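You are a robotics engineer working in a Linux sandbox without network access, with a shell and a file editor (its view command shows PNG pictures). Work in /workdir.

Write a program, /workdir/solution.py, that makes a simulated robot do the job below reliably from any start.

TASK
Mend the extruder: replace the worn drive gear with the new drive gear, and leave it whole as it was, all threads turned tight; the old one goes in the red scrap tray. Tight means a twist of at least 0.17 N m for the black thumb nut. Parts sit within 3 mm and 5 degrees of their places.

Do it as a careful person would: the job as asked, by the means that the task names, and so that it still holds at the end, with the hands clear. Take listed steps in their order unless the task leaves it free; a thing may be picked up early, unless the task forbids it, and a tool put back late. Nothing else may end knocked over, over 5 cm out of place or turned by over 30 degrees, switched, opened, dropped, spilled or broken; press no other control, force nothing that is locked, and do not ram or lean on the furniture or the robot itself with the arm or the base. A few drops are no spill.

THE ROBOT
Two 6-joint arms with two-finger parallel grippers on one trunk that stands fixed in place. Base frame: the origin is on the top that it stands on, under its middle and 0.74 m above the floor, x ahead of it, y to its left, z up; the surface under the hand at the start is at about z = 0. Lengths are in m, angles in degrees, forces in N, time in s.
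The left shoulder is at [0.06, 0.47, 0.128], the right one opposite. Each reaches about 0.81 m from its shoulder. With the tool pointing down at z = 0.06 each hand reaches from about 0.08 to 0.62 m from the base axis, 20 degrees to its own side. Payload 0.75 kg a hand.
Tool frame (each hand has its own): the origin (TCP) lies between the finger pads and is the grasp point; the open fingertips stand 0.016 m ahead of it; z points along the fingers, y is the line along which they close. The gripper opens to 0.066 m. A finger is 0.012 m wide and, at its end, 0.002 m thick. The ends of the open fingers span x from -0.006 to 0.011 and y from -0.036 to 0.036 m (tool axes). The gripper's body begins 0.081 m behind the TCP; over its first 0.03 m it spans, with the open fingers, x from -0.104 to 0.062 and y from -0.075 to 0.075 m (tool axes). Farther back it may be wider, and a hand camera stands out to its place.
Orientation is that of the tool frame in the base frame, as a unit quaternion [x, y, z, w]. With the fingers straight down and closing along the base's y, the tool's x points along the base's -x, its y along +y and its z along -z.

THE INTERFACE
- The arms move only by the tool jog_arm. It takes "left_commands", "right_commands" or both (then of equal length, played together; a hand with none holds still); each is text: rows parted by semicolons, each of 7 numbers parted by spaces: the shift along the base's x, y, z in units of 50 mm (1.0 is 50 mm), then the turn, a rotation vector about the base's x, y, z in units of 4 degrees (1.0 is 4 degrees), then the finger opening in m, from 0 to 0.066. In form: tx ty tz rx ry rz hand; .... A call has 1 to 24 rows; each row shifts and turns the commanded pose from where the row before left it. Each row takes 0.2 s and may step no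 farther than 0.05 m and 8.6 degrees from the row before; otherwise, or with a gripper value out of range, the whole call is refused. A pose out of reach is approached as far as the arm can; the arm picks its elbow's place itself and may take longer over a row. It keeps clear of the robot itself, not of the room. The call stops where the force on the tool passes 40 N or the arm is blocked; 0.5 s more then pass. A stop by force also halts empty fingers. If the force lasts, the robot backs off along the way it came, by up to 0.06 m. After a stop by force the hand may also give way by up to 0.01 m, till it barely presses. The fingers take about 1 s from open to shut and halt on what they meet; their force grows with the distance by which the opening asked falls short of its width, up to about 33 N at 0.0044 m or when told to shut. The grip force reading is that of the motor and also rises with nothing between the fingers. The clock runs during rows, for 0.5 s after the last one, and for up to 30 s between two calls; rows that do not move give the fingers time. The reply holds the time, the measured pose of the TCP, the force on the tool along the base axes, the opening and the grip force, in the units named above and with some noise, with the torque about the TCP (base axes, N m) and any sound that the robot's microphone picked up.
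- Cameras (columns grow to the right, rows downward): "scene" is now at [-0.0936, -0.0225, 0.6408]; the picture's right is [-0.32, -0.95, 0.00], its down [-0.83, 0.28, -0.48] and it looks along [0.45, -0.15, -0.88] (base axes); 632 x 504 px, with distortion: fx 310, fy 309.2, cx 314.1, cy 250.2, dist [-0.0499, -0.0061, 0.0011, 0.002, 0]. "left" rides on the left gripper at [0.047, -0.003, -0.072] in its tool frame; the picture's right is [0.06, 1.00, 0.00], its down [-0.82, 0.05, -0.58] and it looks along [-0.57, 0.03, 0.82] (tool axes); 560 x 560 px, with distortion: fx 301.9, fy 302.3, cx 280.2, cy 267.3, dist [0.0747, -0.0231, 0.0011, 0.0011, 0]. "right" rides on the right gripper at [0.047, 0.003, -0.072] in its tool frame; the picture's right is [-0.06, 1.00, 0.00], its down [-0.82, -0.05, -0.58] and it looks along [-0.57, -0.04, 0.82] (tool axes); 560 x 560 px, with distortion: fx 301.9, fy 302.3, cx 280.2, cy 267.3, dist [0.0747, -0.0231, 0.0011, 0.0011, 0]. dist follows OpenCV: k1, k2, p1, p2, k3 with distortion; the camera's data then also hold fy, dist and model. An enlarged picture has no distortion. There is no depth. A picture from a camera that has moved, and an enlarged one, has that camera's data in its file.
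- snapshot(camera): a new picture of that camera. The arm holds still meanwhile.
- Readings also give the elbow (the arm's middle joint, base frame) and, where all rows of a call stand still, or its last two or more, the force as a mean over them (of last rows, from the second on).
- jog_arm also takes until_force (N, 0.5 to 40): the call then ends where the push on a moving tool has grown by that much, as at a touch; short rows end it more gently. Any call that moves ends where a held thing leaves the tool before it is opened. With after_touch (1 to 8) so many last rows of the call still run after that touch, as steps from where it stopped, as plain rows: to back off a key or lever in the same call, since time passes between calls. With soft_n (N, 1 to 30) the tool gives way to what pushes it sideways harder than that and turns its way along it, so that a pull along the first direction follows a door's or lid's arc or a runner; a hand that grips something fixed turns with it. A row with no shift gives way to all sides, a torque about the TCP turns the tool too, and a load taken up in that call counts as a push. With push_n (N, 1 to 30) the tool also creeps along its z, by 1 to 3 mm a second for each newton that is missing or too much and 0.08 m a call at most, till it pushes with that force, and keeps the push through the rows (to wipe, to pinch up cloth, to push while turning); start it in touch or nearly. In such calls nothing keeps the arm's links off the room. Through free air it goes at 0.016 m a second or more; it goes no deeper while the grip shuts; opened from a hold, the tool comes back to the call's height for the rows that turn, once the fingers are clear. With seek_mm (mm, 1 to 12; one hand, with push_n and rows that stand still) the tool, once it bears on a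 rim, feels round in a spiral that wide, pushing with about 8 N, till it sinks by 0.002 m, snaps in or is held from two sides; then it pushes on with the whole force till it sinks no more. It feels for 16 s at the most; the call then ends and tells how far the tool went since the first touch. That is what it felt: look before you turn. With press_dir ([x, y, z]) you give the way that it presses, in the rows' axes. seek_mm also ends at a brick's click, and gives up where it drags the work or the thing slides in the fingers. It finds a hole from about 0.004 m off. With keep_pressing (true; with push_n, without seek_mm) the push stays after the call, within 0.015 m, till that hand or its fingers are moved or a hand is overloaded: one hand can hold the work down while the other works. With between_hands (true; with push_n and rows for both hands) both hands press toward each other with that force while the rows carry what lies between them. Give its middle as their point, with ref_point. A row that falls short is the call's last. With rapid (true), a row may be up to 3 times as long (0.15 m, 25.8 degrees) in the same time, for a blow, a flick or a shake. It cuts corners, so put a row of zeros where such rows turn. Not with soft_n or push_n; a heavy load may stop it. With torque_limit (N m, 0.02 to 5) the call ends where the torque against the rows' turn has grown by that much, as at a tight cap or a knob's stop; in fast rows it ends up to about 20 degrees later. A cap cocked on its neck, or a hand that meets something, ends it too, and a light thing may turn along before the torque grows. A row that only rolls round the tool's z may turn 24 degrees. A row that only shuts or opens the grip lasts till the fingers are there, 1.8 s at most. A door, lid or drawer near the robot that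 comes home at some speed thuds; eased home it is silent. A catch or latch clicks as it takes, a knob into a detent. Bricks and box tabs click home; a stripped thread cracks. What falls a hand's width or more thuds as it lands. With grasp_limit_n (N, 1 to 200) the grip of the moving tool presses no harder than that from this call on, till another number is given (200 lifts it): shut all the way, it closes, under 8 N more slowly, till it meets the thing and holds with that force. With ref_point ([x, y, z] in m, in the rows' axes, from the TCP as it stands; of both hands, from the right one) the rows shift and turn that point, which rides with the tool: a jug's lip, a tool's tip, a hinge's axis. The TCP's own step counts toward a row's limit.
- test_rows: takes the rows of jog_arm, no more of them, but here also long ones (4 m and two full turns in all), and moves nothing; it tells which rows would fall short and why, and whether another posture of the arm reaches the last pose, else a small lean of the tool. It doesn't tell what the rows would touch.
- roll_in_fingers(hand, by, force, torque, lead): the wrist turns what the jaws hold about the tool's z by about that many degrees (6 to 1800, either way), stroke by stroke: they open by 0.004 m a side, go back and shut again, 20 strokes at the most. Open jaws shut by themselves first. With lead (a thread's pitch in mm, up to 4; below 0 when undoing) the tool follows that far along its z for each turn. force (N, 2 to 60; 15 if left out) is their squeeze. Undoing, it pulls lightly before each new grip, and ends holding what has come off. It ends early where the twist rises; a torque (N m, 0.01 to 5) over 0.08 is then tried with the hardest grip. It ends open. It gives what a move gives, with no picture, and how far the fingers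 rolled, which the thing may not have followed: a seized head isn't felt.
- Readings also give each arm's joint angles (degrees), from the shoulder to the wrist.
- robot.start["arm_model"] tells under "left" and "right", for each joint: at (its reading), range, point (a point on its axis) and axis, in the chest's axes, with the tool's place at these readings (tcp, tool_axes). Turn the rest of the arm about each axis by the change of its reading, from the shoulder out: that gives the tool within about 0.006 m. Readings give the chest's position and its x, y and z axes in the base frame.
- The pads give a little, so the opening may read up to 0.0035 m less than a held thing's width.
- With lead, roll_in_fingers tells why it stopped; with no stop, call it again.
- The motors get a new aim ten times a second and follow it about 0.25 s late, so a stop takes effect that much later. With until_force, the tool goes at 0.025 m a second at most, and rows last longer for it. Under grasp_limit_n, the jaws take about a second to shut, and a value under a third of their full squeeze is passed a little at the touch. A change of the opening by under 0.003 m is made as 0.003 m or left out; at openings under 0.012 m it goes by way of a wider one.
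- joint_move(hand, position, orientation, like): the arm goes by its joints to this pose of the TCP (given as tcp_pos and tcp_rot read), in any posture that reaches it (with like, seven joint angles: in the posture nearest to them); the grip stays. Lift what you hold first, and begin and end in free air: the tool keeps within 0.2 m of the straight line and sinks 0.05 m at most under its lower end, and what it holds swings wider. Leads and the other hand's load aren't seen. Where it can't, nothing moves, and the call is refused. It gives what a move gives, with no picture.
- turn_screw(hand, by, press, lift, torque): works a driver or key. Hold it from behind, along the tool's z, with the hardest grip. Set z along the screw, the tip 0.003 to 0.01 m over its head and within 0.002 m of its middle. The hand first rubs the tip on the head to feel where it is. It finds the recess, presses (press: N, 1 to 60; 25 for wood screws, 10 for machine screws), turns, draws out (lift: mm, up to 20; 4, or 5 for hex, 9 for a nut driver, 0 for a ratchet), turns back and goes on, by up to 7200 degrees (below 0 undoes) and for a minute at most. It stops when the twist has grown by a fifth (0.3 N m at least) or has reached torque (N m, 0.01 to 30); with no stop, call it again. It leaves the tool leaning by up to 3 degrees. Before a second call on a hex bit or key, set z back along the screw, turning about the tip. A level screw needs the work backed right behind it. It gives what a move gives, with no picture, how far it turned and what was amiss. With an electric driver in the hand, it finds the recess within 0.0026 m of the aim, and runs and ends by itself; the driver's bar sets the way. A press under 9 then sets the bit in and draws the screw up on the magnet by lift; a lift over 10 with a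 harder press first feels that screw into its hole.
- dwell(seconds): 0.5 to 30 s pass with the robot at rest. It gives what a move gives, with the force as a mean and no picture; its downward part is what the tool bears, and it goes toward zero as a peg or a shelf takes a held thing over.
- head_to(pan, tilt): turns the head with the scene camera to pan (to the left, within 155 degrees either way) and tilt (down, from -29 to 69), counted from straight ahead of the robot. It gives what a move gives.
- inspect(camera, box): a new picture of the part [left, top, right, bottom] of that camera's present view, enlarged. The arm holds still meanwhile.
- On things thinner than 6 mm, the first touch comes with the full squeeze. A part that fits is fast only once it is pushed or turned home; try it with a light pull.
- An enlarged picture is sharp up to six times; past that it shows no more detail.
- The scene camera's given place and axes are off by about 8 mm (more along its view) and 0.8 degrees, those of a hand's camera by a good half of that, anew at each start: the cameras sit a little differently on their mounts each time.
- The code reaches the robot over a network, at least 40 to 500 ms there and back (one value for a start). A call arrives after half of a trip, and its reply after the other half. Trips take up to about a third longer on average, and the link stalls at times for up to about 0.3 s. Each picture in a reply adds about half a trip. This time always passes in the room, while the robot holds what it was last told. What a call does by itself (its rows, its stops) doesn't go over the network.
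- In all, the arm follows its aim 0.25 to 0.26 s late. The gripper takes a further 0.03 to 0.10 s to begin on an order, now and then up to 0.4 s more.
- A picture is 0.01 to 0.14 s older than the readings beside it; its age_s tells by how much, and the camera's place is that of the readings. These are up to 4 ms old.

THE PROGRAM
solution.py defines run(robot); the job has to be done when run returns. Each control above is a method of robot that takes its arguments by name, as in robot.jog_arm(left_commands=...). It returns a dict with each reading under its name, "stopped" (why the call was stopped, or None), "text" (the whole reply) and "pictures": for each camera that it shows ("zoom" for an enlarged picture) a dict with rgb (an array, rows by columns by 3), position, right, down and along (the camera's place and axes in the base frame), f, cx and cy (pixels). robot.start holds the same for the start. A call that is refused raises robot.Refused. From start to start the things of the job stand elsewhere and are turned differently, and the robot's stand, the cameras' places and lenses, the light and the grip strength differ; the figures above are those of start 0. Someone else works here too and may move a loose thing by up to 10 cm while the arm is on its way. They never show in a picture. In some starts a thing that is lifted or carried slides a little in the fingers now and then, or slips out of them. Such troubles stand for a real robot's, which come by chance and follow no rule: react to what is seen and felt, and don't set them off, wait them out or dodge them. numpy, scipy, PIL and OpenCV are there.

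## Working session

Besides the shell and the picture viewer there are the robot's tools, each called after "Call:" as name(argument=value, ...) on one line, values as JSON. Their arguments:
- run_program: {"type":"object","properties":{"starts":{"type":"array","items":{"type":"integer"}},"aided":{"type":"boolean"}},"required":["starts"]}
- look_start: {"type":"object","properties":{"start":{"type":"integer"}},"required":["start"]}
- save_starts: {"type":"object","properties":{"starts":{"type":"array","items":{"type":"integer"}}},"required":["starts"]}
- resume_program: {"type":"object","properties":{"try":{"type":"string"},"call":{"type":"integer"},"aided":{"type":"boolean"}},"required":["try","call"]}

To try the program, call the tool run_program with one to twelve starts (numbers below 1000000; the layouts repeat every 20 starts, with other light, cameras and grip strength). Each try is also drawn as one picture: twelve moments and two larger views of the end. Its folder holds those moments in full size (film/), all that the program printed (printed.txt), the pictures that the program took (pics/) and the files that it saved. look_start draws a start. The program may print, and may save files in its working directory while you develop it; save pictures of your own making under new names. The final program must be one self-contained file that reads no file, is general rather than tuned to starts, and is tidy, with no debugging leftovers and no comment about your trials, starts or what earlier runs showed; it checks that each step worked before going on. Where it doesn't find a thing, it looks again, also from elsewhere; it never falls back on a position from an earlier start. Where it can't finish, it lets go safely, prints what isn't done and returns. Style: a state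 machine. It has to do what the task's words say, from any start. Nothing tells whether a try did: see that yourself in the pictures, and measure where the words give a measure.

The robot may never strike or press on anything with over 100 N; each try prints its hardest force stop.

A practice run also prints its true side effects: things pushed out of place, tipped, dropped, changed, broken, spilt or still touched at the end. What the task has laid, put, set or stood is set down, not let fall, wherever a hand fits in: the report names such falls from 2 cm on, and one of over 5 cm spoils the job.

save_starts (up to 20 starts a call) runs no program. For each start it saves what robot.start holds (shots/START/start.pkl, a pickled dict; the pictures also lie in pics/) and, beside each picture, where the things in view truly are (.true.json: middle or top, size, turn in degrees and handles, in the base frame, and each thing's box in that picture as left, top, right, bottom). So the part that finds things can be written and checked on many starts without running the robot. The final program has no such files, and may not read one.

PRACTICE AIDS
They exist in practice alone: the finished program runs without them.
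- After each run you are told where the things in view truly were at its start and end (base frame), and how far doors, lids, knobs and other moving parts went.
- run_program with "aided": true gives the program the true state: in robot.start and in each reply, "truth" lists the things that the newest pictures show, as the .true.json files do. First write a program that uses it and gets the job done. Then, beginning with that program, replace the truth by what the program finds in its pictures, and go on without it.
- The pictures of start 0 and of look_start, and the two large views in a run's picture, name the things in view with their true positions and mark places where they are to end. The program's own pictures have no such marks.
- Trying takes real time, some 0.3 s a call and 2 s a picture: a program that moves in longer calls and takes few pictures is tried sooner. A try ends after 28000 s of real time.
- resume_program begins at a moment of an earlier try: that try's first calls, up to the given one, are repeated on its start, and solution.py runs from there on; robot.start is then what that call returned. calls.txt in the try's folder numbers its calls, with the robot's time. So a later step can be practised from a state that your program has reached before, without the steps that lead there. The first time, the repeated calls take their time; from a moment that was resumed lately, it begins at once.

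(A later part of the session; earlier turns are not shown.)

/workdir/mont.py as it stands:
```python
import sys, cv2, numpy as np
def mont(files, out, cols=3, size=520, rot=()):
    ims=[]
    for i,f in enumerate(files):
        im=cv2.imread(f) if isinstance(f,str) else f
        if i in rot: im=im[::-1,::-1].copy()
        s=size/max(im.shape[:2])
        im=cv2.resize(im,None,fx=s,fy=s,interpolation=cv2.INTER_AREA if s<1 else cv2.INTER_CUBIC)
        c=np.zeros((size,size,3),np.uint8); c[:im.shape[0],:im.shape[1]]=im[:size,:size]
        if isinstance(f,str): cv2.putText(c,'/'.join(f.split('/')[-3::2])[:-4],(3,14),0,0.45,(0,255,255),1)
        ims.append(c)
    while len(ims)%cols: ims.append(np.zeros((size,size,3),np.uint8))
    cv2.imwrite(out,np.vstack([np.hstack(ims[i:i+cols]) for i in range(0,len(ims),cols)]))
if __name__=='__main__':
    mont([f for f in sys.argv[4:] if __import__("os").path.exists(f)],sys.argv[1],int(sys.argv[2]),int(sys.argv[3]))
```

Call:
run_program(starts=[60,64,56,49,52,54,59,62,53,69,72,63], aided=true)

```text
start 60: the program ran to its end; ended at 817 s after 435 calls; force stops 0; side effects: none; picture: runs/059_start60/film.png
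truly, at the start (base frame, m): extruder middle [0.32, 0.005, 0.051], turned -112.0 degrees; new drive gear middle [0.305, 0.196, 0.016], turned -65.0 degrees; extruder cover middle [0.32, 0.005, 0.084], turned -112.0 degrees; black thumb nut middle [0.311, -0.017, 0.096], turned -112.0 degrees; scrap top [0.274, -0.19, 0.004], turned -75.0 degrees; blue parts tray middle [0.305, 0.196, 0.006], turned -65.0 degrees; extruder leaflet middle [0.529, 0.02, 0.133], turned -91.0 degrees; red scrap tray middle [0.274, -0.19, 0.013], turned -75.0 degrees; teal refill coil middle [0.5, 0.42, 0.018], turned -172.0 degrees
truly, at the end (base frame, m): extruder middle [0.317, 0.001, 0.051], turned -109.0 degrees; new drive gear middle [0.317, 0.002, 0.068], turned -65.0 degrees; extruder cover middle [0.318, 0.001, 0.084], turned -109.0 degrees; black thumb nut middle [0.309, -0.021, 0.096], turned 75.0 degrees; worn drive gear middle [0.273, -0.19, 0.014], turned -126.0 degrees; scrap top [0.274, -0.19, 0.004], turned -75.0 degrees; red scrap tray middle [0.274, -0.19, 0.013], turned -75.0 degrees; blue parts tray middle [0.305, 0.196, 0.006], turned -65.0 degrees; teal refill coil middle [0.5, 0.42, 0.018], turned -172.0 degrees; extruder leaflet middle [0.529, 0.02, 0.133], turned -91.0 degrees
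0 survey
6 unscrew
107 park
116 take_off
135 park
143 take_off
164 scrap
179 pick_up
192 pick_up
204 fit
241 pick_up
251 fit
281 pick_up
294 fit
321 tighten
  twist on the nut: 0.41 N m
419 check
the extruder is mended
calls 435 pics 92 cpu 44

start 64: the program ran to its end; ended at 776 s after 420 calls; force stops 0; side effects: none; picture: runs/059_start64/film.png
truly, at the start (base frame, m): extruder middle [0.289, 0.04, 0.051], turned -96.0 degrees; new drive gear middle [0.231, 0.191, 0.016], turned -104.0 degrees; extruder cover middle [0.289, 0.04, 0.084], turned -96.0 degrees; black thumb nut middle [0.287, 0.016, 0.096], turned -96.0 degrees; scrap top [0.221, -0.168, 0.004], turned -84.0 degrees; extruder leaflet middle [0.483, -0.015, 0.133], turned -83.0 degrees; red scrap tray middle [0.221, -0.168, 0.013], turned -84.0 degrees; blue parts tray middle [0.231, 0.191, 0.006], turned -104.0 degrees; teal refill coil middle [0.45, 0.42, 0.018], turned -172.0 degrees
truly, at the end (base frame, m): extruder middle [0.286, 0.041, 0.051], turned -99.0 degrees; new drive gear middle [0.286, 0.041, 0.068], turned -69.0 degrees; extruder cover middle [0.285, 0.041, 0.084], turned -99.0 degrees; black thumb nut middle [0.282, 0.017, 0.096], turned 179.0 degrees; worn drive gear middle [0.221, -0.168, 0.014], turned -107.0 degrees; scrap top [0.221, -0.168, 0.004], turned -84.0 degrees; blue parts tray middle [0.232, 0.191, 0.006], turned -104.0 degrees; teal refill coil middle [0.45, 0.42, 0.018], turned -172.0 degrees; red scrap tray middle [0.221, -0.168, 0.013], turned -84.0 degrees; extruder leaflet middle [0.483, -0.015, 0.133], turned -83.0 degrees
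0 survey
5 unscrew
103 park
113 take_off
129 park
139 take_off
168 scrap
183 pick_up
193 fit
235 pick_up
245 fit
284 pick_up
296 fit
317 tighten
  twist on the nut: 0.39 N m
403 check
the extruder is mended
calls 420 pics 91 cpu 84

start 56: the program ran to its end; ended at 663 s after 402 calls; force stops 0; side effects: none; picture: runs/059_start56/film.png
truly, at the start (base frame, m): extruder middle [0.358, -0.068, 0.051], turned -103.0 degrees; new drive gear middle [0.355, 0.182, 0.016], turned -95.0 degrees; extruder cover middle [0.358, -0.067, 0.084], turned -103.0 degrees; black thumb nut middle [0.353, -0.091, 0.096], turned -103.0 degrees; scrap top [0.353, -0.242, 0.004], turned -79.0 degrees; red scrap tray middle [0.353, -0.242, 0.013], turned -79.0 degrees; blue parts tray middle [0.355, 0.182, 0.006], turned -95.0 degrees; extruder leaflet middle [0.561, 0.005, 0.133], turned -88.0 degrees; teal refill coil middle [0.55, 0.37, 0.018], turned -172.0 degrees
truly, at the end (base frame, m): extruder middle [0.359, -0.071, 0.051], turned -105.0 degrees; new drive gear middle [0.359, -0.071, 0.068], turned -98.0 degrees; extruder cover middle [0.359, -0.071, 0.084], turned -105.0 degrees; black thumb nut middle [0.353, -0.094, 0.096], turned 82.0 degrees; worn drive gear middle [0.352, -0.24, 0.014], turned -121.0 degrees; scrap top [0.353, -0.242, 0.004], turned -79.0 degrees; red scrap tray middle [0.353, -0.242, 0.013], turned -79.0 degrees; blue parts tray middle [0.355, 0.182, 0.006], turned -95.0 degrees; teal refill coil middle [0.55, 0.37, 0.018], turned -172.0 degrees
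0 survey
5 unscrew
100 park
108 take_off
123 park
135 take_off
151 scrap
165 pick_up
179 pick_up
189 fit
223 pick_up
233 fit
264 pick_up
272 fit
293 tighten
  twist on the nut: 0.46 N m
385 check
the extruder is mended
calls 402 pics 91 cpu 49

start 49: the program ran to its end; ended at 998 s after 661 calls; force stops 0; side effects: none; picture: runs/059_start49/film.png
truly, at the start (base frame, m): extruder middle [0.144, 0.003, 0.051], turned -136.0 degrees; new drive gear middle [0.223, 0.225, 0.016], turned -112.0 degrees; extruder cover middle [0.144, 0.003, 0.084], turned -136.0 degrees; black thumb nut middle [0.127, -0.013, 0.096], turned -136.0 degrees; scrap top [0.229, -0.192, 0.004], turned -90.0 degrees; extruder leaflet middle [0.482, 0.056, 0.133], turned -93.0 degrees; red scrap tray middle [0.229, -0.192, 0.013], turned -90.0 degrees; blue parts tray middle [0.223, 0.225, 0.006], turned -112.0 degrees; teal refill coil middle [0.45, 0.42, 0.018], turned -172.0 degrees
truly, at the end (base frame, m): extruder middle [0.141, -0.004, 0.051], turned -131.0 degrees; extruder cover middle [0.141, -0.005, 0.084], turned -131.0 degrees; black thumb nut middle [0.125, -0.023, 0.096], turned 114.0 degrees; worn drive gear middle [0.229, -0.167, 0.015], turned 159.0 degrees; scrap top [0.229, -0.192, 0.004], turned -90.0 degrees; blue parts tray middle [0.224, 0.225, 0.006], turned -112.0 degrees; red scrap tray middle [0.229, -0.192, 0.013], turned -90.0 degrees; teal refill coil middle [0.45, 0.42, 0.018], turned -172.0 degrees; extruder leaflet middle [0.482, 0.056, 0.133], turned -93.0 degrees
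0 survey
5 unscrew
283 park
291 take_off
308 park
317 take_off
338 scrap
351 pick_up
375 fit
  the left arm was stopped: stopped in row 6 (left hand): the held thing left the tool; the commanded pose is now the measured one
376 regroup
  the new gear is missing
377 survey
383 search
388 pick_up
399 fit
440 pick_up
452 fit
487 pick_up
496 fit
517 tighten
  twist on the nut: 0.38 N m
642 check
the extruder is mended
calls 661 pics 127 cpu 65

start 52: the program ran to its end; ended at 909 s after 509 calls; force stops 0; side effects: none; picture: runs/059_start52/film.png
truly, at the start (base frame, m): extruder middle [0.168, 0.061, 0.051], turned -131.0 degrees; new drive gear middle [0.229, 0.224, 0.016], turned -88.0 degrees; extruder cover middle [0.168, 0.061, 0.084], turned -131.0 degrees; black thumb nut middle [0.152, 0.043, 0.096], turned -131.0 degrees; scrap top [0.222, -0.182, 0.004], turned -126.0 degrees; extruder leaflet middle [0.457, 0.062, 0.133], turned -77.0 degrees; blue parts tray middle [0.229, 0.224, 0.006], turned -88.0 degrees; red scrap tray middle [0.222, -0.182, 0.013], turned -126.0 degrees; teal refill coil middle [0.45, 0.42, 0.018], turned -172.0 degrees
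truly, at the end (base frame, m): extruder middle [0.165, 0.062, 0.051], turned -134.0 degrees; new drive gear middle [0.165, 0.062, 0.068], turned 112.0 degrees; extruder cover middle [0.166, 0.062, 0.084], turned -134.0 degrees; black thumb nut middle [0.148, 0.045, 0.096], turned -140.0 degrees; worn drive gear middle [0.221, -0.183, 0.014], turned -151.0 degrees; scrap top [0.222, -0.182, 0.004], turned -126.0 degrees; blue parts tray middle [0.229, 0.223, 0.006], turned -88.0 degrees; red scrap tray middle [0.222, -0.182, 0.013], turned -126.0 degrees; teal refill coil middle [0.45, 0.42, 0.018], turned -172.0 degrees; extruder leaflet middle [0.457, 0.062, 0.133], turned -77.0 degrees
0 survey
6 unscrew
137 park
147 take_off
164 park
175 take_off
205 scrap
222 pick_up
234 fit
267 pick_up
276 fit
312 pick_up
  the thumb nut is missing
315 survey
320 search
324 pick_up
339 fit
364 tighten
  twist on the nut: 0.38 N m
491 check
the extruder is mended
calls 509 pics 103 cpu 65

start 54: the program ran to its end; ended at 773 s after 424 calls; force stops 0; side effects: none; picture: runs/059_start54/film.png
truly, at the start (base frame, m): extruder middle [0.18, 0.017, 0.051], turned -74.0 degrees; new drive gear middle [0.219, 0.234, 0.016], turned -80.0 degrees; extruder cover middle [0.18, 0.017, 0.084], turned -74.0 degrees; black thumb nut middle [0.187, -0.006, 0.096], turned -74.0 degrees; scrap top [0.23, -0.194, 0.004], turned -85.0 degrees; red scrap tray middle [0.23, -0.194, 0.013], turned -85.0 degrees; extruder leaflet middle [0.454, 0.067, 0.133], turned -77.0 degrees; blue parts tray middle [0.219, 0.234, 0.006], turned -80.0 degrees; teal refill coil middle [0.45, 0.42, 0.018], turned -172.0 degrees
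truly, at the end (base frame, m): extruder middle [0.181, 0.015, 0.051], turned -75.0 degrees; new drive gear middle [0.181, 0.015, 0.068], turned 127.0 degrees; extruder cover middle [0.181, 0.016, 0.084], turned -75.0 degrees; black thumb nut middle [0.187, -0.008, 0.096], turned 25.0 degrees; worn drive gear middle [0.225, -0.191, 0.014], turned -87.0 degrees; scrap top [0.23, -0.194, 0.004], turned -85.0 degrees; blue parts tray middle [0.219, 0.234, 0.006], turned -80.0 degrees; red scrap tray middle [0.23, -0.194, 0.013], turned -85.0 degrees; teal refill coil middle [0.45, 0.42, 0.018], turned -172.0 degrees; extruder leaflet middle [0.454, 0.067, 0.133], turned -77.0 degrees
0 survey
6 unscrew
97 park
107 take_off
135 park
145 take_off
162 scrap
177 pick_up
186 fit
220 pick_up
229 fit
264 pick_up
275 fit
319 tighten
  twist on the nut: 0.44 N m
405 check
the extruder is mended
calls 424 pics 92 cpu 45

start 59: the program ran to its end; ended at 270 s after 137 calls; force stops 0; side effects: none; picture: runs/059_start59/film.png
truly, at the start (base frame, m): extruder middle [0.172, 0.021, 0.051], turned -98.0 degrees; new drive gear middle [0.254, 0.217, 0.016], turned -126.0 degrees; extruder cover middle [0.172, 0.021, 0.084], turned -98.0 degrees; black thumb nut middle [0.168, -0.003, 0.096], turned -98.0 degrees; scrap top [0.227, -0.196, 0.004], turned -74.0 degrees; extruder leaflet middle [0.487, -0.056, 0.133], turned -87.0 degrees; blue parts tray middle [0.254, 0.217, 0.006], turned -126.0 degrees; red scrap tray middle [0.227, -0.196, 0.013], turned -74.0 degrees; teal refill coil middle [0.45, 0.42, 0.018], turned -172.0 degrees
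truly, at the end (base frame, m): extruder middle [0.17, 0.02, 0.051], turned -97.0 degrees; new drive gear middle [0.254, 0.217, 0.016], turned -126.0 degrees; extruder cover middle [0.17, 0.02, 0.084], turned -97.0 degrees; black thumb nut middle [0.157, -0.128, 0.007], turned 68.0 degrees; scrap top [0.228, -0.198, 0.004], turned -72.0 degrees; blue parts tray middle [0.254, 0.217, 0.006], turned -126.0 degrees; red scrap tray middle [0.228, -0.198, 0.013], turned -72.0 degrees; teal refill coil middle [0.45, 0.42, 0.018], turned -172.0 degrees; extruder leaflet middle [0.487, -0.056, 0.133], turned -87.0 degrees
0 survey
5 unscrew
  the fingers missed the nut
98 regroup
100 survey
107 unscrew
  the nut is not on its stud
109 regroup
109 survey
113 unscrew
  the nut is not on its stud
115 regroup
115 survey
120 unscrew
  the nut is not on its stud
122 regroup
122 survey
126 unscrew
  the nut is not on its stud
128 regroup
128 survey
133 unscrew
  the nut is not on its stud
135 regroup
135 withdraw
not done: the new gear is not fitted, the cover is not fitted, the thumb nut is not fitted, the worn gear is not in the scrap tray, the nut is not tight
calls 137 pics 33 cpu 24

start 62: the program ran to its end; ended at 734 s after 417 calls; force stops 0; side effects: none; picture: runs/059_start62/film.png
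truly, at the start (base frame, m): extruder middle [0.366, -0.007, 0.051], turned -63.0 degrees; new drive gear middle [0.348, 0.146, 0.016], turned -88.0 degrees; extruder cover middle [0.366, -0.007, 0.084], turned -63.0 degrees; black thumb nut middle [0.377, -0.028, 0.096], turned -63.0 degrees; worn drive gear middle [0.366, -0.007, 0.068], turned -63.0 degrees; scrap top [0.319, -0.178, 0.004], turned -84.0 degrees; blue parts tray middle [0.348, 0.146, 0.006], turned -88.0 degrees; red scrap tray middle [0.319, -0.178, 0.013], turned -84.0 degrees; extruder leaflet middle [0.581, -0.024, 0.133], turned -93.0 degrees; teal refill coil middle [0.55, 0.42, 0.018], turned -172.0 degrees
truly, at the end (base frame, m): extruder middle [0.365, -0.01, 0.051], turned -66.0 degrees; new drive gear middle [0.365, -0.01, 0.068], turned -45.0 degrees; extruder cover middle [0.365, -0.01, 0.084], turned -66.0 degrees; black thumb nut middle [0.375, -0.032, 0.096], turned 168.0 degrees; worn drive gear middle [0.319, -0.178, 0.014], turned -103.0 degrees; scrap top [0.319, -0.178, 0.004], turned -84.0 degrees; red scrap tray middle [0.319, -0.178, 0.013], turned -84.0 degrees; blue parts tray middle [0.348, 0.146, 0.006], turned -88.0 degrees; teal refill coil middle [0.55, 0.42, 0.018], turned -172.0 degrees; extruder leaflet middle [0.581, -0.024, 0.133], turned -93.0 degrees
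0 survey
6 unscrew
102 park
111 take_off
130 park
140 take_off
158 scrap
173 pick_up
194 fit
239 pick_up
247 fit
278 pick_up
287 fit
307 tighten
  twist on the nut: 0.43 N m
403 check
the extruder is mended
calls 417 pics 92 cpu 50

start 53: the program ran to its end; ended at 794 s after 484 calls; force stops 0; side effects: none; picture: runs/059_start53/film.png
truly, at the start (base frame, m): extruder middle [0.332, -0.001, 0.051], turned -99.0 degrees; new drive gear middle [0.29, 0.155, 0.016], turned -87.0 degrees; extruder cover middle [0.332, -0.001, 0.084], turned -99.0 degrees; black thumb nut middle [0.329, -0.024, 0.096], turned -99.0 degrees; scrap top [0.284, -0.205, 0.004], turned -69.0 degrees; red scrap tray middle [0.284, -0.205, 0.013], turned -69.0 degrees; blue parts tray middle [0.29, 0.155, 0.006], turned -87.0 degrees; extruder leaflet middle [0.536, 0.04, 0.133], turned -85.0 degrees
truly, at the end (base frame, m): extruder middle [0.333, -0.003, 0.051], turned -101.0 degrees; new drive gear middle [0.334, -0.004, 0.068], turned -82.0 degrees; extruder cover middle [0.334, -0.003, 0.084], turned -101.0 degrees; black thumb nut middle [0.329, -0.027, 0.096], turned 92.0 degrees; worn drive gear middle [0.284, -0.205, 0.014], turned -118.0 degrees; scrap top [0.284, -0.205, 0.004], turned -69.0 degrees; red scrap tray middle [0.284, -0.205, 0.013], turned -69.0 degrees; blue parts tray middle [0.29, 0.155, 0.006], turned -87.0 degrees; teal refill coil middle [0.5, 0.42, 0.018], turned -172.0 degrees; extruder leaflet middle [0.536, 0.04, 0.133], turned -85.0 degrees
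0 survey
10 unscrew
108 park
118 take_off
137 park
147 take_off
166 scrap
181 pick_up
207 fit
295 pick_up
304 fit
340 pick_up
351 fit
374 tighten
  twist on the nut: 0.42 N m
469 check
the extruder is mended
calls 484 pics 101 cpu 52

start 69: the program ran to its end; ended at 855 s after 504 calls; force stops 0; side effects: none; picture: runs/059_start69/film.png
truly, at the start (base frame, m): extruder middle [0.144, 0.003, 0.051], turned -136.0 degrees; new drive gear middle [0.223, 0.225, 0.016], turned -112.0 degrees; extruder cover middle [0.144, 0.003, 0.084], turned -136.0 degrees; black thumb nut middle [0.127, -0.013, 0.096], turned -136.0 degrees; scrap top [0.229, -0.192, 0.004], turned -90.0 degrees; extruder leaflet middle [0.482, 0.056, 0.133], turned -93.0 degrees; red scrap tray middle [0.229, -0.192, 0.013], turned -90.0 degrees; blue parts tray middle [0.223, 0.225, 0.006], turned -112.0 degrees; teal refill coil middle [0.45, 0.42, 0.018], turned -172.0 degrees
truly, at the end (base frame, m): extruder middle [0.141, 0.002, 0.051], turned -137.0 degrees; new drive gear middle [0.141, 0.002, 0.068], turned -83.0 degrees; extruder cover middle [0.141, 0.002, 0.084], turned -137.0 degrees; black thumb nut middle [0.124, -0.015, 0.096], turned -73.0 degrees; worn drive gear middle [0.229, -0.192, 0.014], turned -152.0 degrees; scrap top [0.229, -0.192, 0.004], turned -90.0 degrees; blue parts tray middle [0.223, 0.224, 0.006], turned -112.0 degrees; red scrap tray middle [0.229, -0.192, 0.013], turned -90.0 degrees; teal refill coil middle [0.45, 0.42, 0.018], turned -172.0 degrees; extruder leaflet middle [0.482, 0.056, 0.133], turned -93.0 degrees
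0 survey
5 unscrew
145 park
155 take_off
170 park
179 take_off
199 scrap
214 pick_up
230 pick_up
240 fit
277 pick_up
286 fit
322 pick_up
333 fit
352 tighten
  twist on the nut: 0.43 N m
486 check
the extruder is mended
calls 504 pics 101 cpu 42

start 72: the program ran to its end; ended at 724 s after 424 calls; force stops 0; side effects: none; picture: runs/059_start72/film.png
truly, at the start (base frame, m): extruder middle [0.168, 0.061, 0.051], turned -131.0 degrees; new drive gear middle [0.229, 0.224, 0.016], turned -88.0 degrees; extruder cover middle [0.168, 0.061, 0.084], turned -131.0 degrees; black thumb nut middle [0.152, 0.043, 0.096], turned -131.0 degrees; scrap top [0.222, -0.182, 0.004], turned -126.0 degrees; extruder leaflet middle [0.457, 0.062, 0.133], turned -77.0 degrees; blue parts tray middle [0.229, 0.224, 0.006], turned -88.0 degrees; red scrap tray middle [0.222, -0.182, 0.013], turned -126.0 degrees; teal refill coil middle [0.45, 0.42, 0.018], turned -172.0 degrees
truly, at the end (base frame, m): extruder middle [0.164, 0.062, 0.051], turned -134.0 degrees; new drive gear middle [0.164, 0.062, 0.068], turned 108.0 degrees; extruder cover middle [0.164, 0.061, 0.084], turned -134.0 degrees; black thumb nut middle [0.147, 0.044, 0.096], turned 103.0 degrees; worn drive gear middle [0.223, -0.183, 0.014], turned -151.0 degrees; scrap top [0.222, -0.182, 0.004], turned -126.0 degrees; blue parts tray middle [0.229, 0.224, 0.006], turned -88.0 degrees; red scrap tray middle [0.222, -0.182, 0.013], turned -126.0 degrees; teal refill coil middle [0.45, 0.42, 0.018], turned -172.0 degrees; extruder leaflet middle [0.457, 0.062, 0.133], turned -77.0 degrees
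0 survey
5 unscrew
115 park
125 take_off
140 park
152 take_off
179 scrap
196 pick_up
209 fit
243 pick_up
254 fit
287 pick_up
296 fit
317 tighten
  twist on the nut: 0.42 N m
407 check
the extruder is mended
calls 424 pics 90 cpu 50

start 63: the program ran to its end; ended at 752 s after 414 calls; force stops 0; side effects: none; picture: runs/059_start63/film.png
truly, at the start (base frame, m): extruder middle [0.206, 0.026, 0.051], turned -148.0 degrees; new drive gear middle [0.25, 0.196, 0.016], turned -100.0 degrees; extruder cover middle [0.206, 0.026, 0.084], turned -148.0 degrees; black thumb nut middle [0.186, 0.014, 0.096], turned -148.0 degrees; scrap top [0.224, -0.176, 0.004], turned -67.0 degrees; extruder leaflet middle [0.458, -0.099, 0.133], turned -88.0 degrees; blue parts tray middle [0.25, 0.196, 0.006], turned -100.0 degrees; red scrap tray middle [0.224, -0.176, 0.013], turned -67.0 degrees; teal refill coil middle [0.45, 0.42, 0.018], turned -172.0 degrees
truly, at the end (base frame, m): extruder middle [0.204, 0.029, 0.051], turned -152.0 degrees; new drive gear middle [0.204, 0.029, 0.068], turned -108.0 degrees; extruder cover middle [0.204, 0.029, 0.084], turned -152.0 degrees; black thumb nut middle [0.183, 0.018, 0.096], turned 62.0 degrees; worn drive gear middle [0.228, -0.173, 0.014], turned -152.0 degrees; scrap top [0.224, -0.176, 0.004], turned -67.0 degrees; blue parts tray middle [0.25, 0.196, 0.006], turned -100.0 degrees; teal refill coil middle [0.45, 0.42, 0.018], turned -172.0 degrees; red scrap tray middle [0.224, -0.176, 0.013], turned -67.0 degrees; extruder leaflet middle [0.458, -0.099, 0.133], turned -88.0 degrees
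0 survey
5 unscrew
108 park
118 take_off
133 park
143 take_off
170 scrap
186 pick_up
197 fit
235 pick_up
245 fit
276 pick_up
285 fit
307 tighten
  twist on the nut: 0.45 N m
399 check
the extruder is mended
calls 414 pics 90 cpu 49
```

```bash
cd /workdir && for p in 'new gear' cover 'thumb nut'; do for r in 0 50 -50; do echo "$p $r: $(grep -h "OBL $p $r " runs/059_start*/log.txt | awk '{printf "%s ", $NF}')"; done; done; echo; awk '$1>=68 && $1<=101' runs/059_start59/log.txt | cut -c1-190
```

```text
new gear 0: 0.53 0.44 0.10 0.81 0.23 0.22 0.22 0.09 0.71 0.74 0.14 
new gear 50: 0.67 0.79 0.30 0.67 0.39 0.35 0.19 0.33 0.75 0.83 0.20 
new gear -50: 0.62 0.34 0.21 0.75 0.30 0.14 0.22 0.08 0.81 0.74 0.06 
cover 0: 0.02 0.25 0.41 0 0 0.50 0.06 0 0 0.27 0.27 
cover 50: 0 0.29 0.12 0.02 0 0.08 0.01 0.29 0.07 0.57 0.48 
cover -50: 0 0.04 0.45 0.25 0.37 0.23 0.01 0 0 0 0.01 
thumb nut 0: 0.99 0 0.06 0 0.81 0.26 0.12 0 0.03 0.09 0 
thumb nut 50: 1.02 0 0 0 0.90 0 0 0 0.19 0 0 
thumb nut -50: 0.91 0 0.34 0 0.54 0.52 0.16 0.27 0.45 0.13 0 

  68   131  locate 0.71 [-0.16 -0.55  0.11 -0.32  0.06  0.03]
  68   131  height thumb nut 3.74 ([0.168, -0.004, 0.1], -62.0, 0)
  70   135    settle [0.3  0.31 0.6 ]
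  71   136  grip 23.70 3.74 [ 0.86  0.   20.98] [166.26  19.86   0.66 -98.87   0.67] ([0.171, 0.02, 0.051], -97.0, 0)
  72   137    push [-0.    0.16 -0.08] F [1.3 8.  2.1] tw 0.01 w 23.70
  73   141    spin 300.00 roll 149.90 F [-3.1 -9.4  0.6] tw -0.05 w 23.70
  74   142    push [-0.02  0.06 -0.12] F [ -4.2 -14.5  -2.8] tw -0.01 w 23.70
  77   147  locate 0.73 [-0.32  0.16  0.06  0.11  0.08  0.06]
  77   147  height thumb nut 4.70 ([0.168, -0.004, 0.1], -125.0, 0)
  78   149    settle [0.44 0.14 1.76]
  79   150  grip 23.90 4.70 [ 0.69  0.   19.92] [165.83  20.17   0.72 -98.81   0.53] ([0.171, 0.02, 0.051], -97.0, 0)
  80   151    push [-0. -0. -0.] F [0.9 7.9 2.7] tw -0.07 w 23.90
  81   155    spin 300.00 roll 149.90 F [-1.5 -1.9 -0.4] tw -0.05 w 23.90
  82   156    push [-0.02  0.   -0.05] F [ -4.4 -18.7  -6.4] tw -0.04 w 23.90
  85   162  locate 0.73 [-0.42 -0.52  0.05 -0.21 -0.    0.53]
  85   162  height thumb nut 5.41 ([0.167, -0.004, 0.101], 175.0, 0)
  88   167    settle [-0.65 -0.46 -0.85]
  89   168  grip 22.90 5.41 [-0.1   0.   22.07] [165.42  19.35   0.78 -98.28   0.73] ([0.17, 0.02, 0.051], -97.0, 0)
  90   169    push [ 0.08 -0.02 -0.01] F [0.5 2.3 0.3] tw -0.01 w 22.90
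  91   173    spin 300.00 roll 150.30 F [ -3.3 -17.9  -4.4] tw 0.00 w 22.90
  92   174    push [ 1.04  0.66 -2.24] F [-2.7 -9.5 -3. ] tw 0.00 w 22.90
  93   176 SAID ['heard: thud']
  95   177  locate 0.79 [ 0.09 -0.08 -0.09  0.51  0.02  0.38]
  95   177  height thumb nut None ([0.157, -0.128, 0.007], 68.0, 0)
  97   180    settle [-0.11  0.61 -1.08]
  98   182 SETBACK the fingers missed the nut
  98   182 == regroup 
  99   183    push [ 0.18 -0.24  0.08] F [-0.7 -5.3 -2.8] tw -0.01 w 0.00
 100   185 == survey 
```

```bash
cd /workdir && awk '/^#(88|89|90|91|92|93|94) /{p=1} /^#95 /{p=0} p' runs/059_start59/texts.txt | grep -v '^left\|^chest\|^head\|elbow\|allow' | cut -c1-330; python3 mont.py tmp/m.png 3 500 runs/059_start59/v0077_body.jpg runs/059_start59/v0085_body.jpg runs/059_start59/v0095_body.jpg; grep -n ' comes\| height thumb' runs/059_start*/log.txt | awk '{print $1,$2,$4,$5,$7,$10}' | sed 's/runs.059_//; s/.log.txt//' | grep -B3 'comes True' | head -70
```

```text
#88 jog_arm {'right_commands': '0.0440 -0.0160 -0.0000 0.0100 0.0000 -0.0700 0.0360;0.0000 0.0000 0.0000 0.0000 0.0000 0.0000 0.0360;0.0000 0.0000 0.0000 0.0000 0.0000 0.0000 0.0360'}
t: 166.8
right_tcp_pos: [0.1646, 0.0019, 0.1102]
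right_tcp_rot: [0.584, 0.812, 0.009, 0.01]
right_wrist_force: [-0.2, 6.6, 0.3]
right_mean force: [0.41, 6.12, 0.79]
right_wrist_torque: [0.02, -0.1, 0.0]
right_opening: 0.0359
right_grasp_force: 0.0
right_joint angles: [78.1, 26.7, 0.0, 74.8, -1.5, 78.1, 149.8]
#89 jog_arm {'right_commands': '0.0000 0.0000 0.0000 0.0000 0.0000 0.0000 0.0000'}
t: 167.9
right_tcp_pos: [0.1638, 0.002, 0.1099]
right_tcp_rot: [0.583, 0.812, 0.008, 0.01]
right_wrist_force: [1.2, 11.7, 2.7]
right_mean force: [1.5, 9.97, 2.57]
right_wrist_torque: [-0.46, 0.17, 0.0]
right_opening: 0.0229
right_grasp_force: 33.5
right_joint angles: [78.2, 26.7, 0.0, 74.8, -1.5, 78.1, 149.8]
#90 jog_arm {'right_commands': '-0.0260 0.0200 0.0180 0.0400 0.0000 0.0800 0.0000;0.0000 0.0000 0.0000 0.0000 0.0000 0.0000 0.0000'}
t: 169.0
right_tcp_pos: [0.1637, 0.002, 0.1099]
right_tcp_rot: [0.584, 0.811, 0.009, 0.01]
right_wrist_force: [0.5, 2.3, 0.3]
right_wrist_torque: [-0.05, 0.25, -0.01]
right_opening: 0.0229
right_grasp_force: 33.4
right_joint angles: [78.2, 26.7, 0.0, 74.8, -1.5, 78.1, 149.9]
#91 jog_arm {'right_commands': '0.0000 0.0000 0.0000 -0.1100 -0.1800 5.3500 0.0000;0.0000 0.0000 0.0000 -0.1100 -0.1800 5.3500 0.0000;0.0000 0.0000 0.0000 -0.1100 -0.1800 5.3500 0.0000;0.0000 0.0000 0.0000 -0.1100 -0.1800 5.3500 0.0000;0.0000 0.0000 0.0000 -0.1100 -0.1800 5.3500 0.0000;0.0000 0.0000 0.0000 -0.1100 -0.1800 5.3500
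t: 172.9
right_tcp_pos: [0.1644, 0.0012, 0.1163]
right_tcp_rot: [0.912, 0.409, 0.008, 0.001]
right_wrist_force: [-3.3, -17.9, -4.4]
right_mean force: [-2.67, -16.28, -4.33]
right_wrist_torque: [0.46, -0.13, 0.0]
right_opening: 0.0229
right_grasp_force: 33.0
right_joint angles: [77.9, 26.2, 0.0, 74.3, -0.9, 79.0, -150.3]
#92 jog_arm {'right_commands': '0.0100 -0.0180 0.1280 0.0500 0.1300 -0.0400 0.0000;0.0000 -0.0000 0.0000 0.0000 0.0000 0.0000 0.0000;0.0000 0.0000 0.0000 0.0000 0.0000 0.0000 0.0000'}
t: 174.1
right_tcp_pos: [0.1634, 0.0006, 0.1185]
right_tcp_rot: [0.912, 0.409, 0.005, 0.003]
right_wrist_force: [-2.7, -9.5, -3.0]
right_mean force: [-2.83, -11.63, -4.02]
right_wrist_torque: [0.06, -0.12, 0.0]
right_opening: 0.0229
right_grasp_force: 33.7
right_joint angles: [77.9, 26.2, 0.0, 73.9, -0.6, 79.8, -150.4]
#93 jog_arm {'right_commands': '0.0000 0.0000 0.0000 0.0000 0.0000 0.0000 0.0360;0.0000 0.0000 0.0000 0.0000 0.0000 0.0000 0.0360;0.0000 0.0000 0.0000 0.0000 0.0000 0.0000 0.0360'}
t: 175.6
right_tcp_pos: [0.1634, 0.0007, 0.1186]
right_tcp_rot: [0.912, 0.409, 0.004, 0.001]
right_wrist_force: [-0.8, -0.9, -0.3]
right_mean force: [-1.47, -2.94, -1.26]
right_wrist_torque: [-0.02, -0.09, 0.0]
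right_opening: 0.0359
right_grasp_force: 0.0
right_joint angles: [77.8, 26.2, 0.0, 73.8, -0.4, 79.8, -150.5]
heard: thud
#94 jog_arm {'right_commands': '0.0000 0.0000 0.0000 0.0000 0.0100 -0.1600 0.0360;0.0000 0.0000 0.0000 0.0000 0.0000 0.0000 0.0360;0.0000 0.0000 0.0000 0.0000 0.0000 0.0000 0.0360'}
t: 176.9
right_tcp_pos: [0.1637, 0.0007, 0.1186]
right_tcp_rot: [0.914, 0.406, 0.003, 0.001]
right_wrist_force: [0.0, 2.9, 0.4]
right_mean force: [0.47, 2.73, 0.75]
right_wrist_torque: [-0.27, 0.17, 0.02]
right_opening: 0.0359
right_grasp_force: 0.0
right_joint angles: [77.8, 26.2, 0.0, 73.8, -0.5, 79.8, -150.1]
start49:231: 260 comes False  
start49:234: 264 height thumb 6.04 0.101],
start49:241: 272 height thumb 6.61 0.102],
start49:246: 280 comes True  
--
start52:95: 110 height thumb 5.27 0.101],
start52:102: 121 height thumb 5.76 0.101],
start52:109: 129 height thumb 6.68 0.102],
start52:114: 134 comes True  
--
start53:67: 84 height thumb 4.47 0.101],
start53:74: 92 height thumb 5.34 0.101],
start53:81: 100 height thumb 6.41 0.102],
start53:86: 105 comes True  
--
start54:67: 74 height thumb 4.66 0.101],
start54:74: 82 height thumb 5.44 0.101],
start54:81: 89 height thumb 6.21 0.102],
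start54:86: 94 comes True  
--
start56:67: 75 height thumb 5.02 0.101],
start56:74: 82 height thumb 5.23 0.101],
start56:81: 91 height thumb 5.58 0.102],
start56:86: 97 comes True  
--
start60:67: 84 height thumb 4.79 0.1],
start60:74: 92 height thumb 5.56 0.101],
start60:81: 100 height thumb 6.31 0.102],
start60:86: 104 comes True  
--
start62:67: 79 height thumb 4.92 0.101],
start62:74: 87 height thumb 5.72 0.101],
start62:81: 95 height thumb 6.33 0.102],
start62:86: 99 comes True  
--
start63:67: 79 height thumb 5.15 0.101],
start63:74: 89 height thumb 5.99 0.101],
start63:81: 97 height thumb 6.34 0.102],
start63:86: 105 comes True  
--
start64:67: 80 height thumb 5.71 0.101],
start64:74: 87 height thumb 6.46 0.101],
start64:81: 96 height thumb 6.76 0.102],
start64:86: 100 comes True  
--
start69:108: 123 comes False  
start69:111: 127 height thumb 5.61 0.101],
start69:118: 137 height thumb 6.80 0.102],
start69:123: 142 comes True  
--
start72:67: 88 height thumb 4.65 0.101],
start72:74: 98 height thumb 5.44 0.101],
start72:81: 106 height thumb 5.11 0.102],
start72:86: 112 comes True  
```

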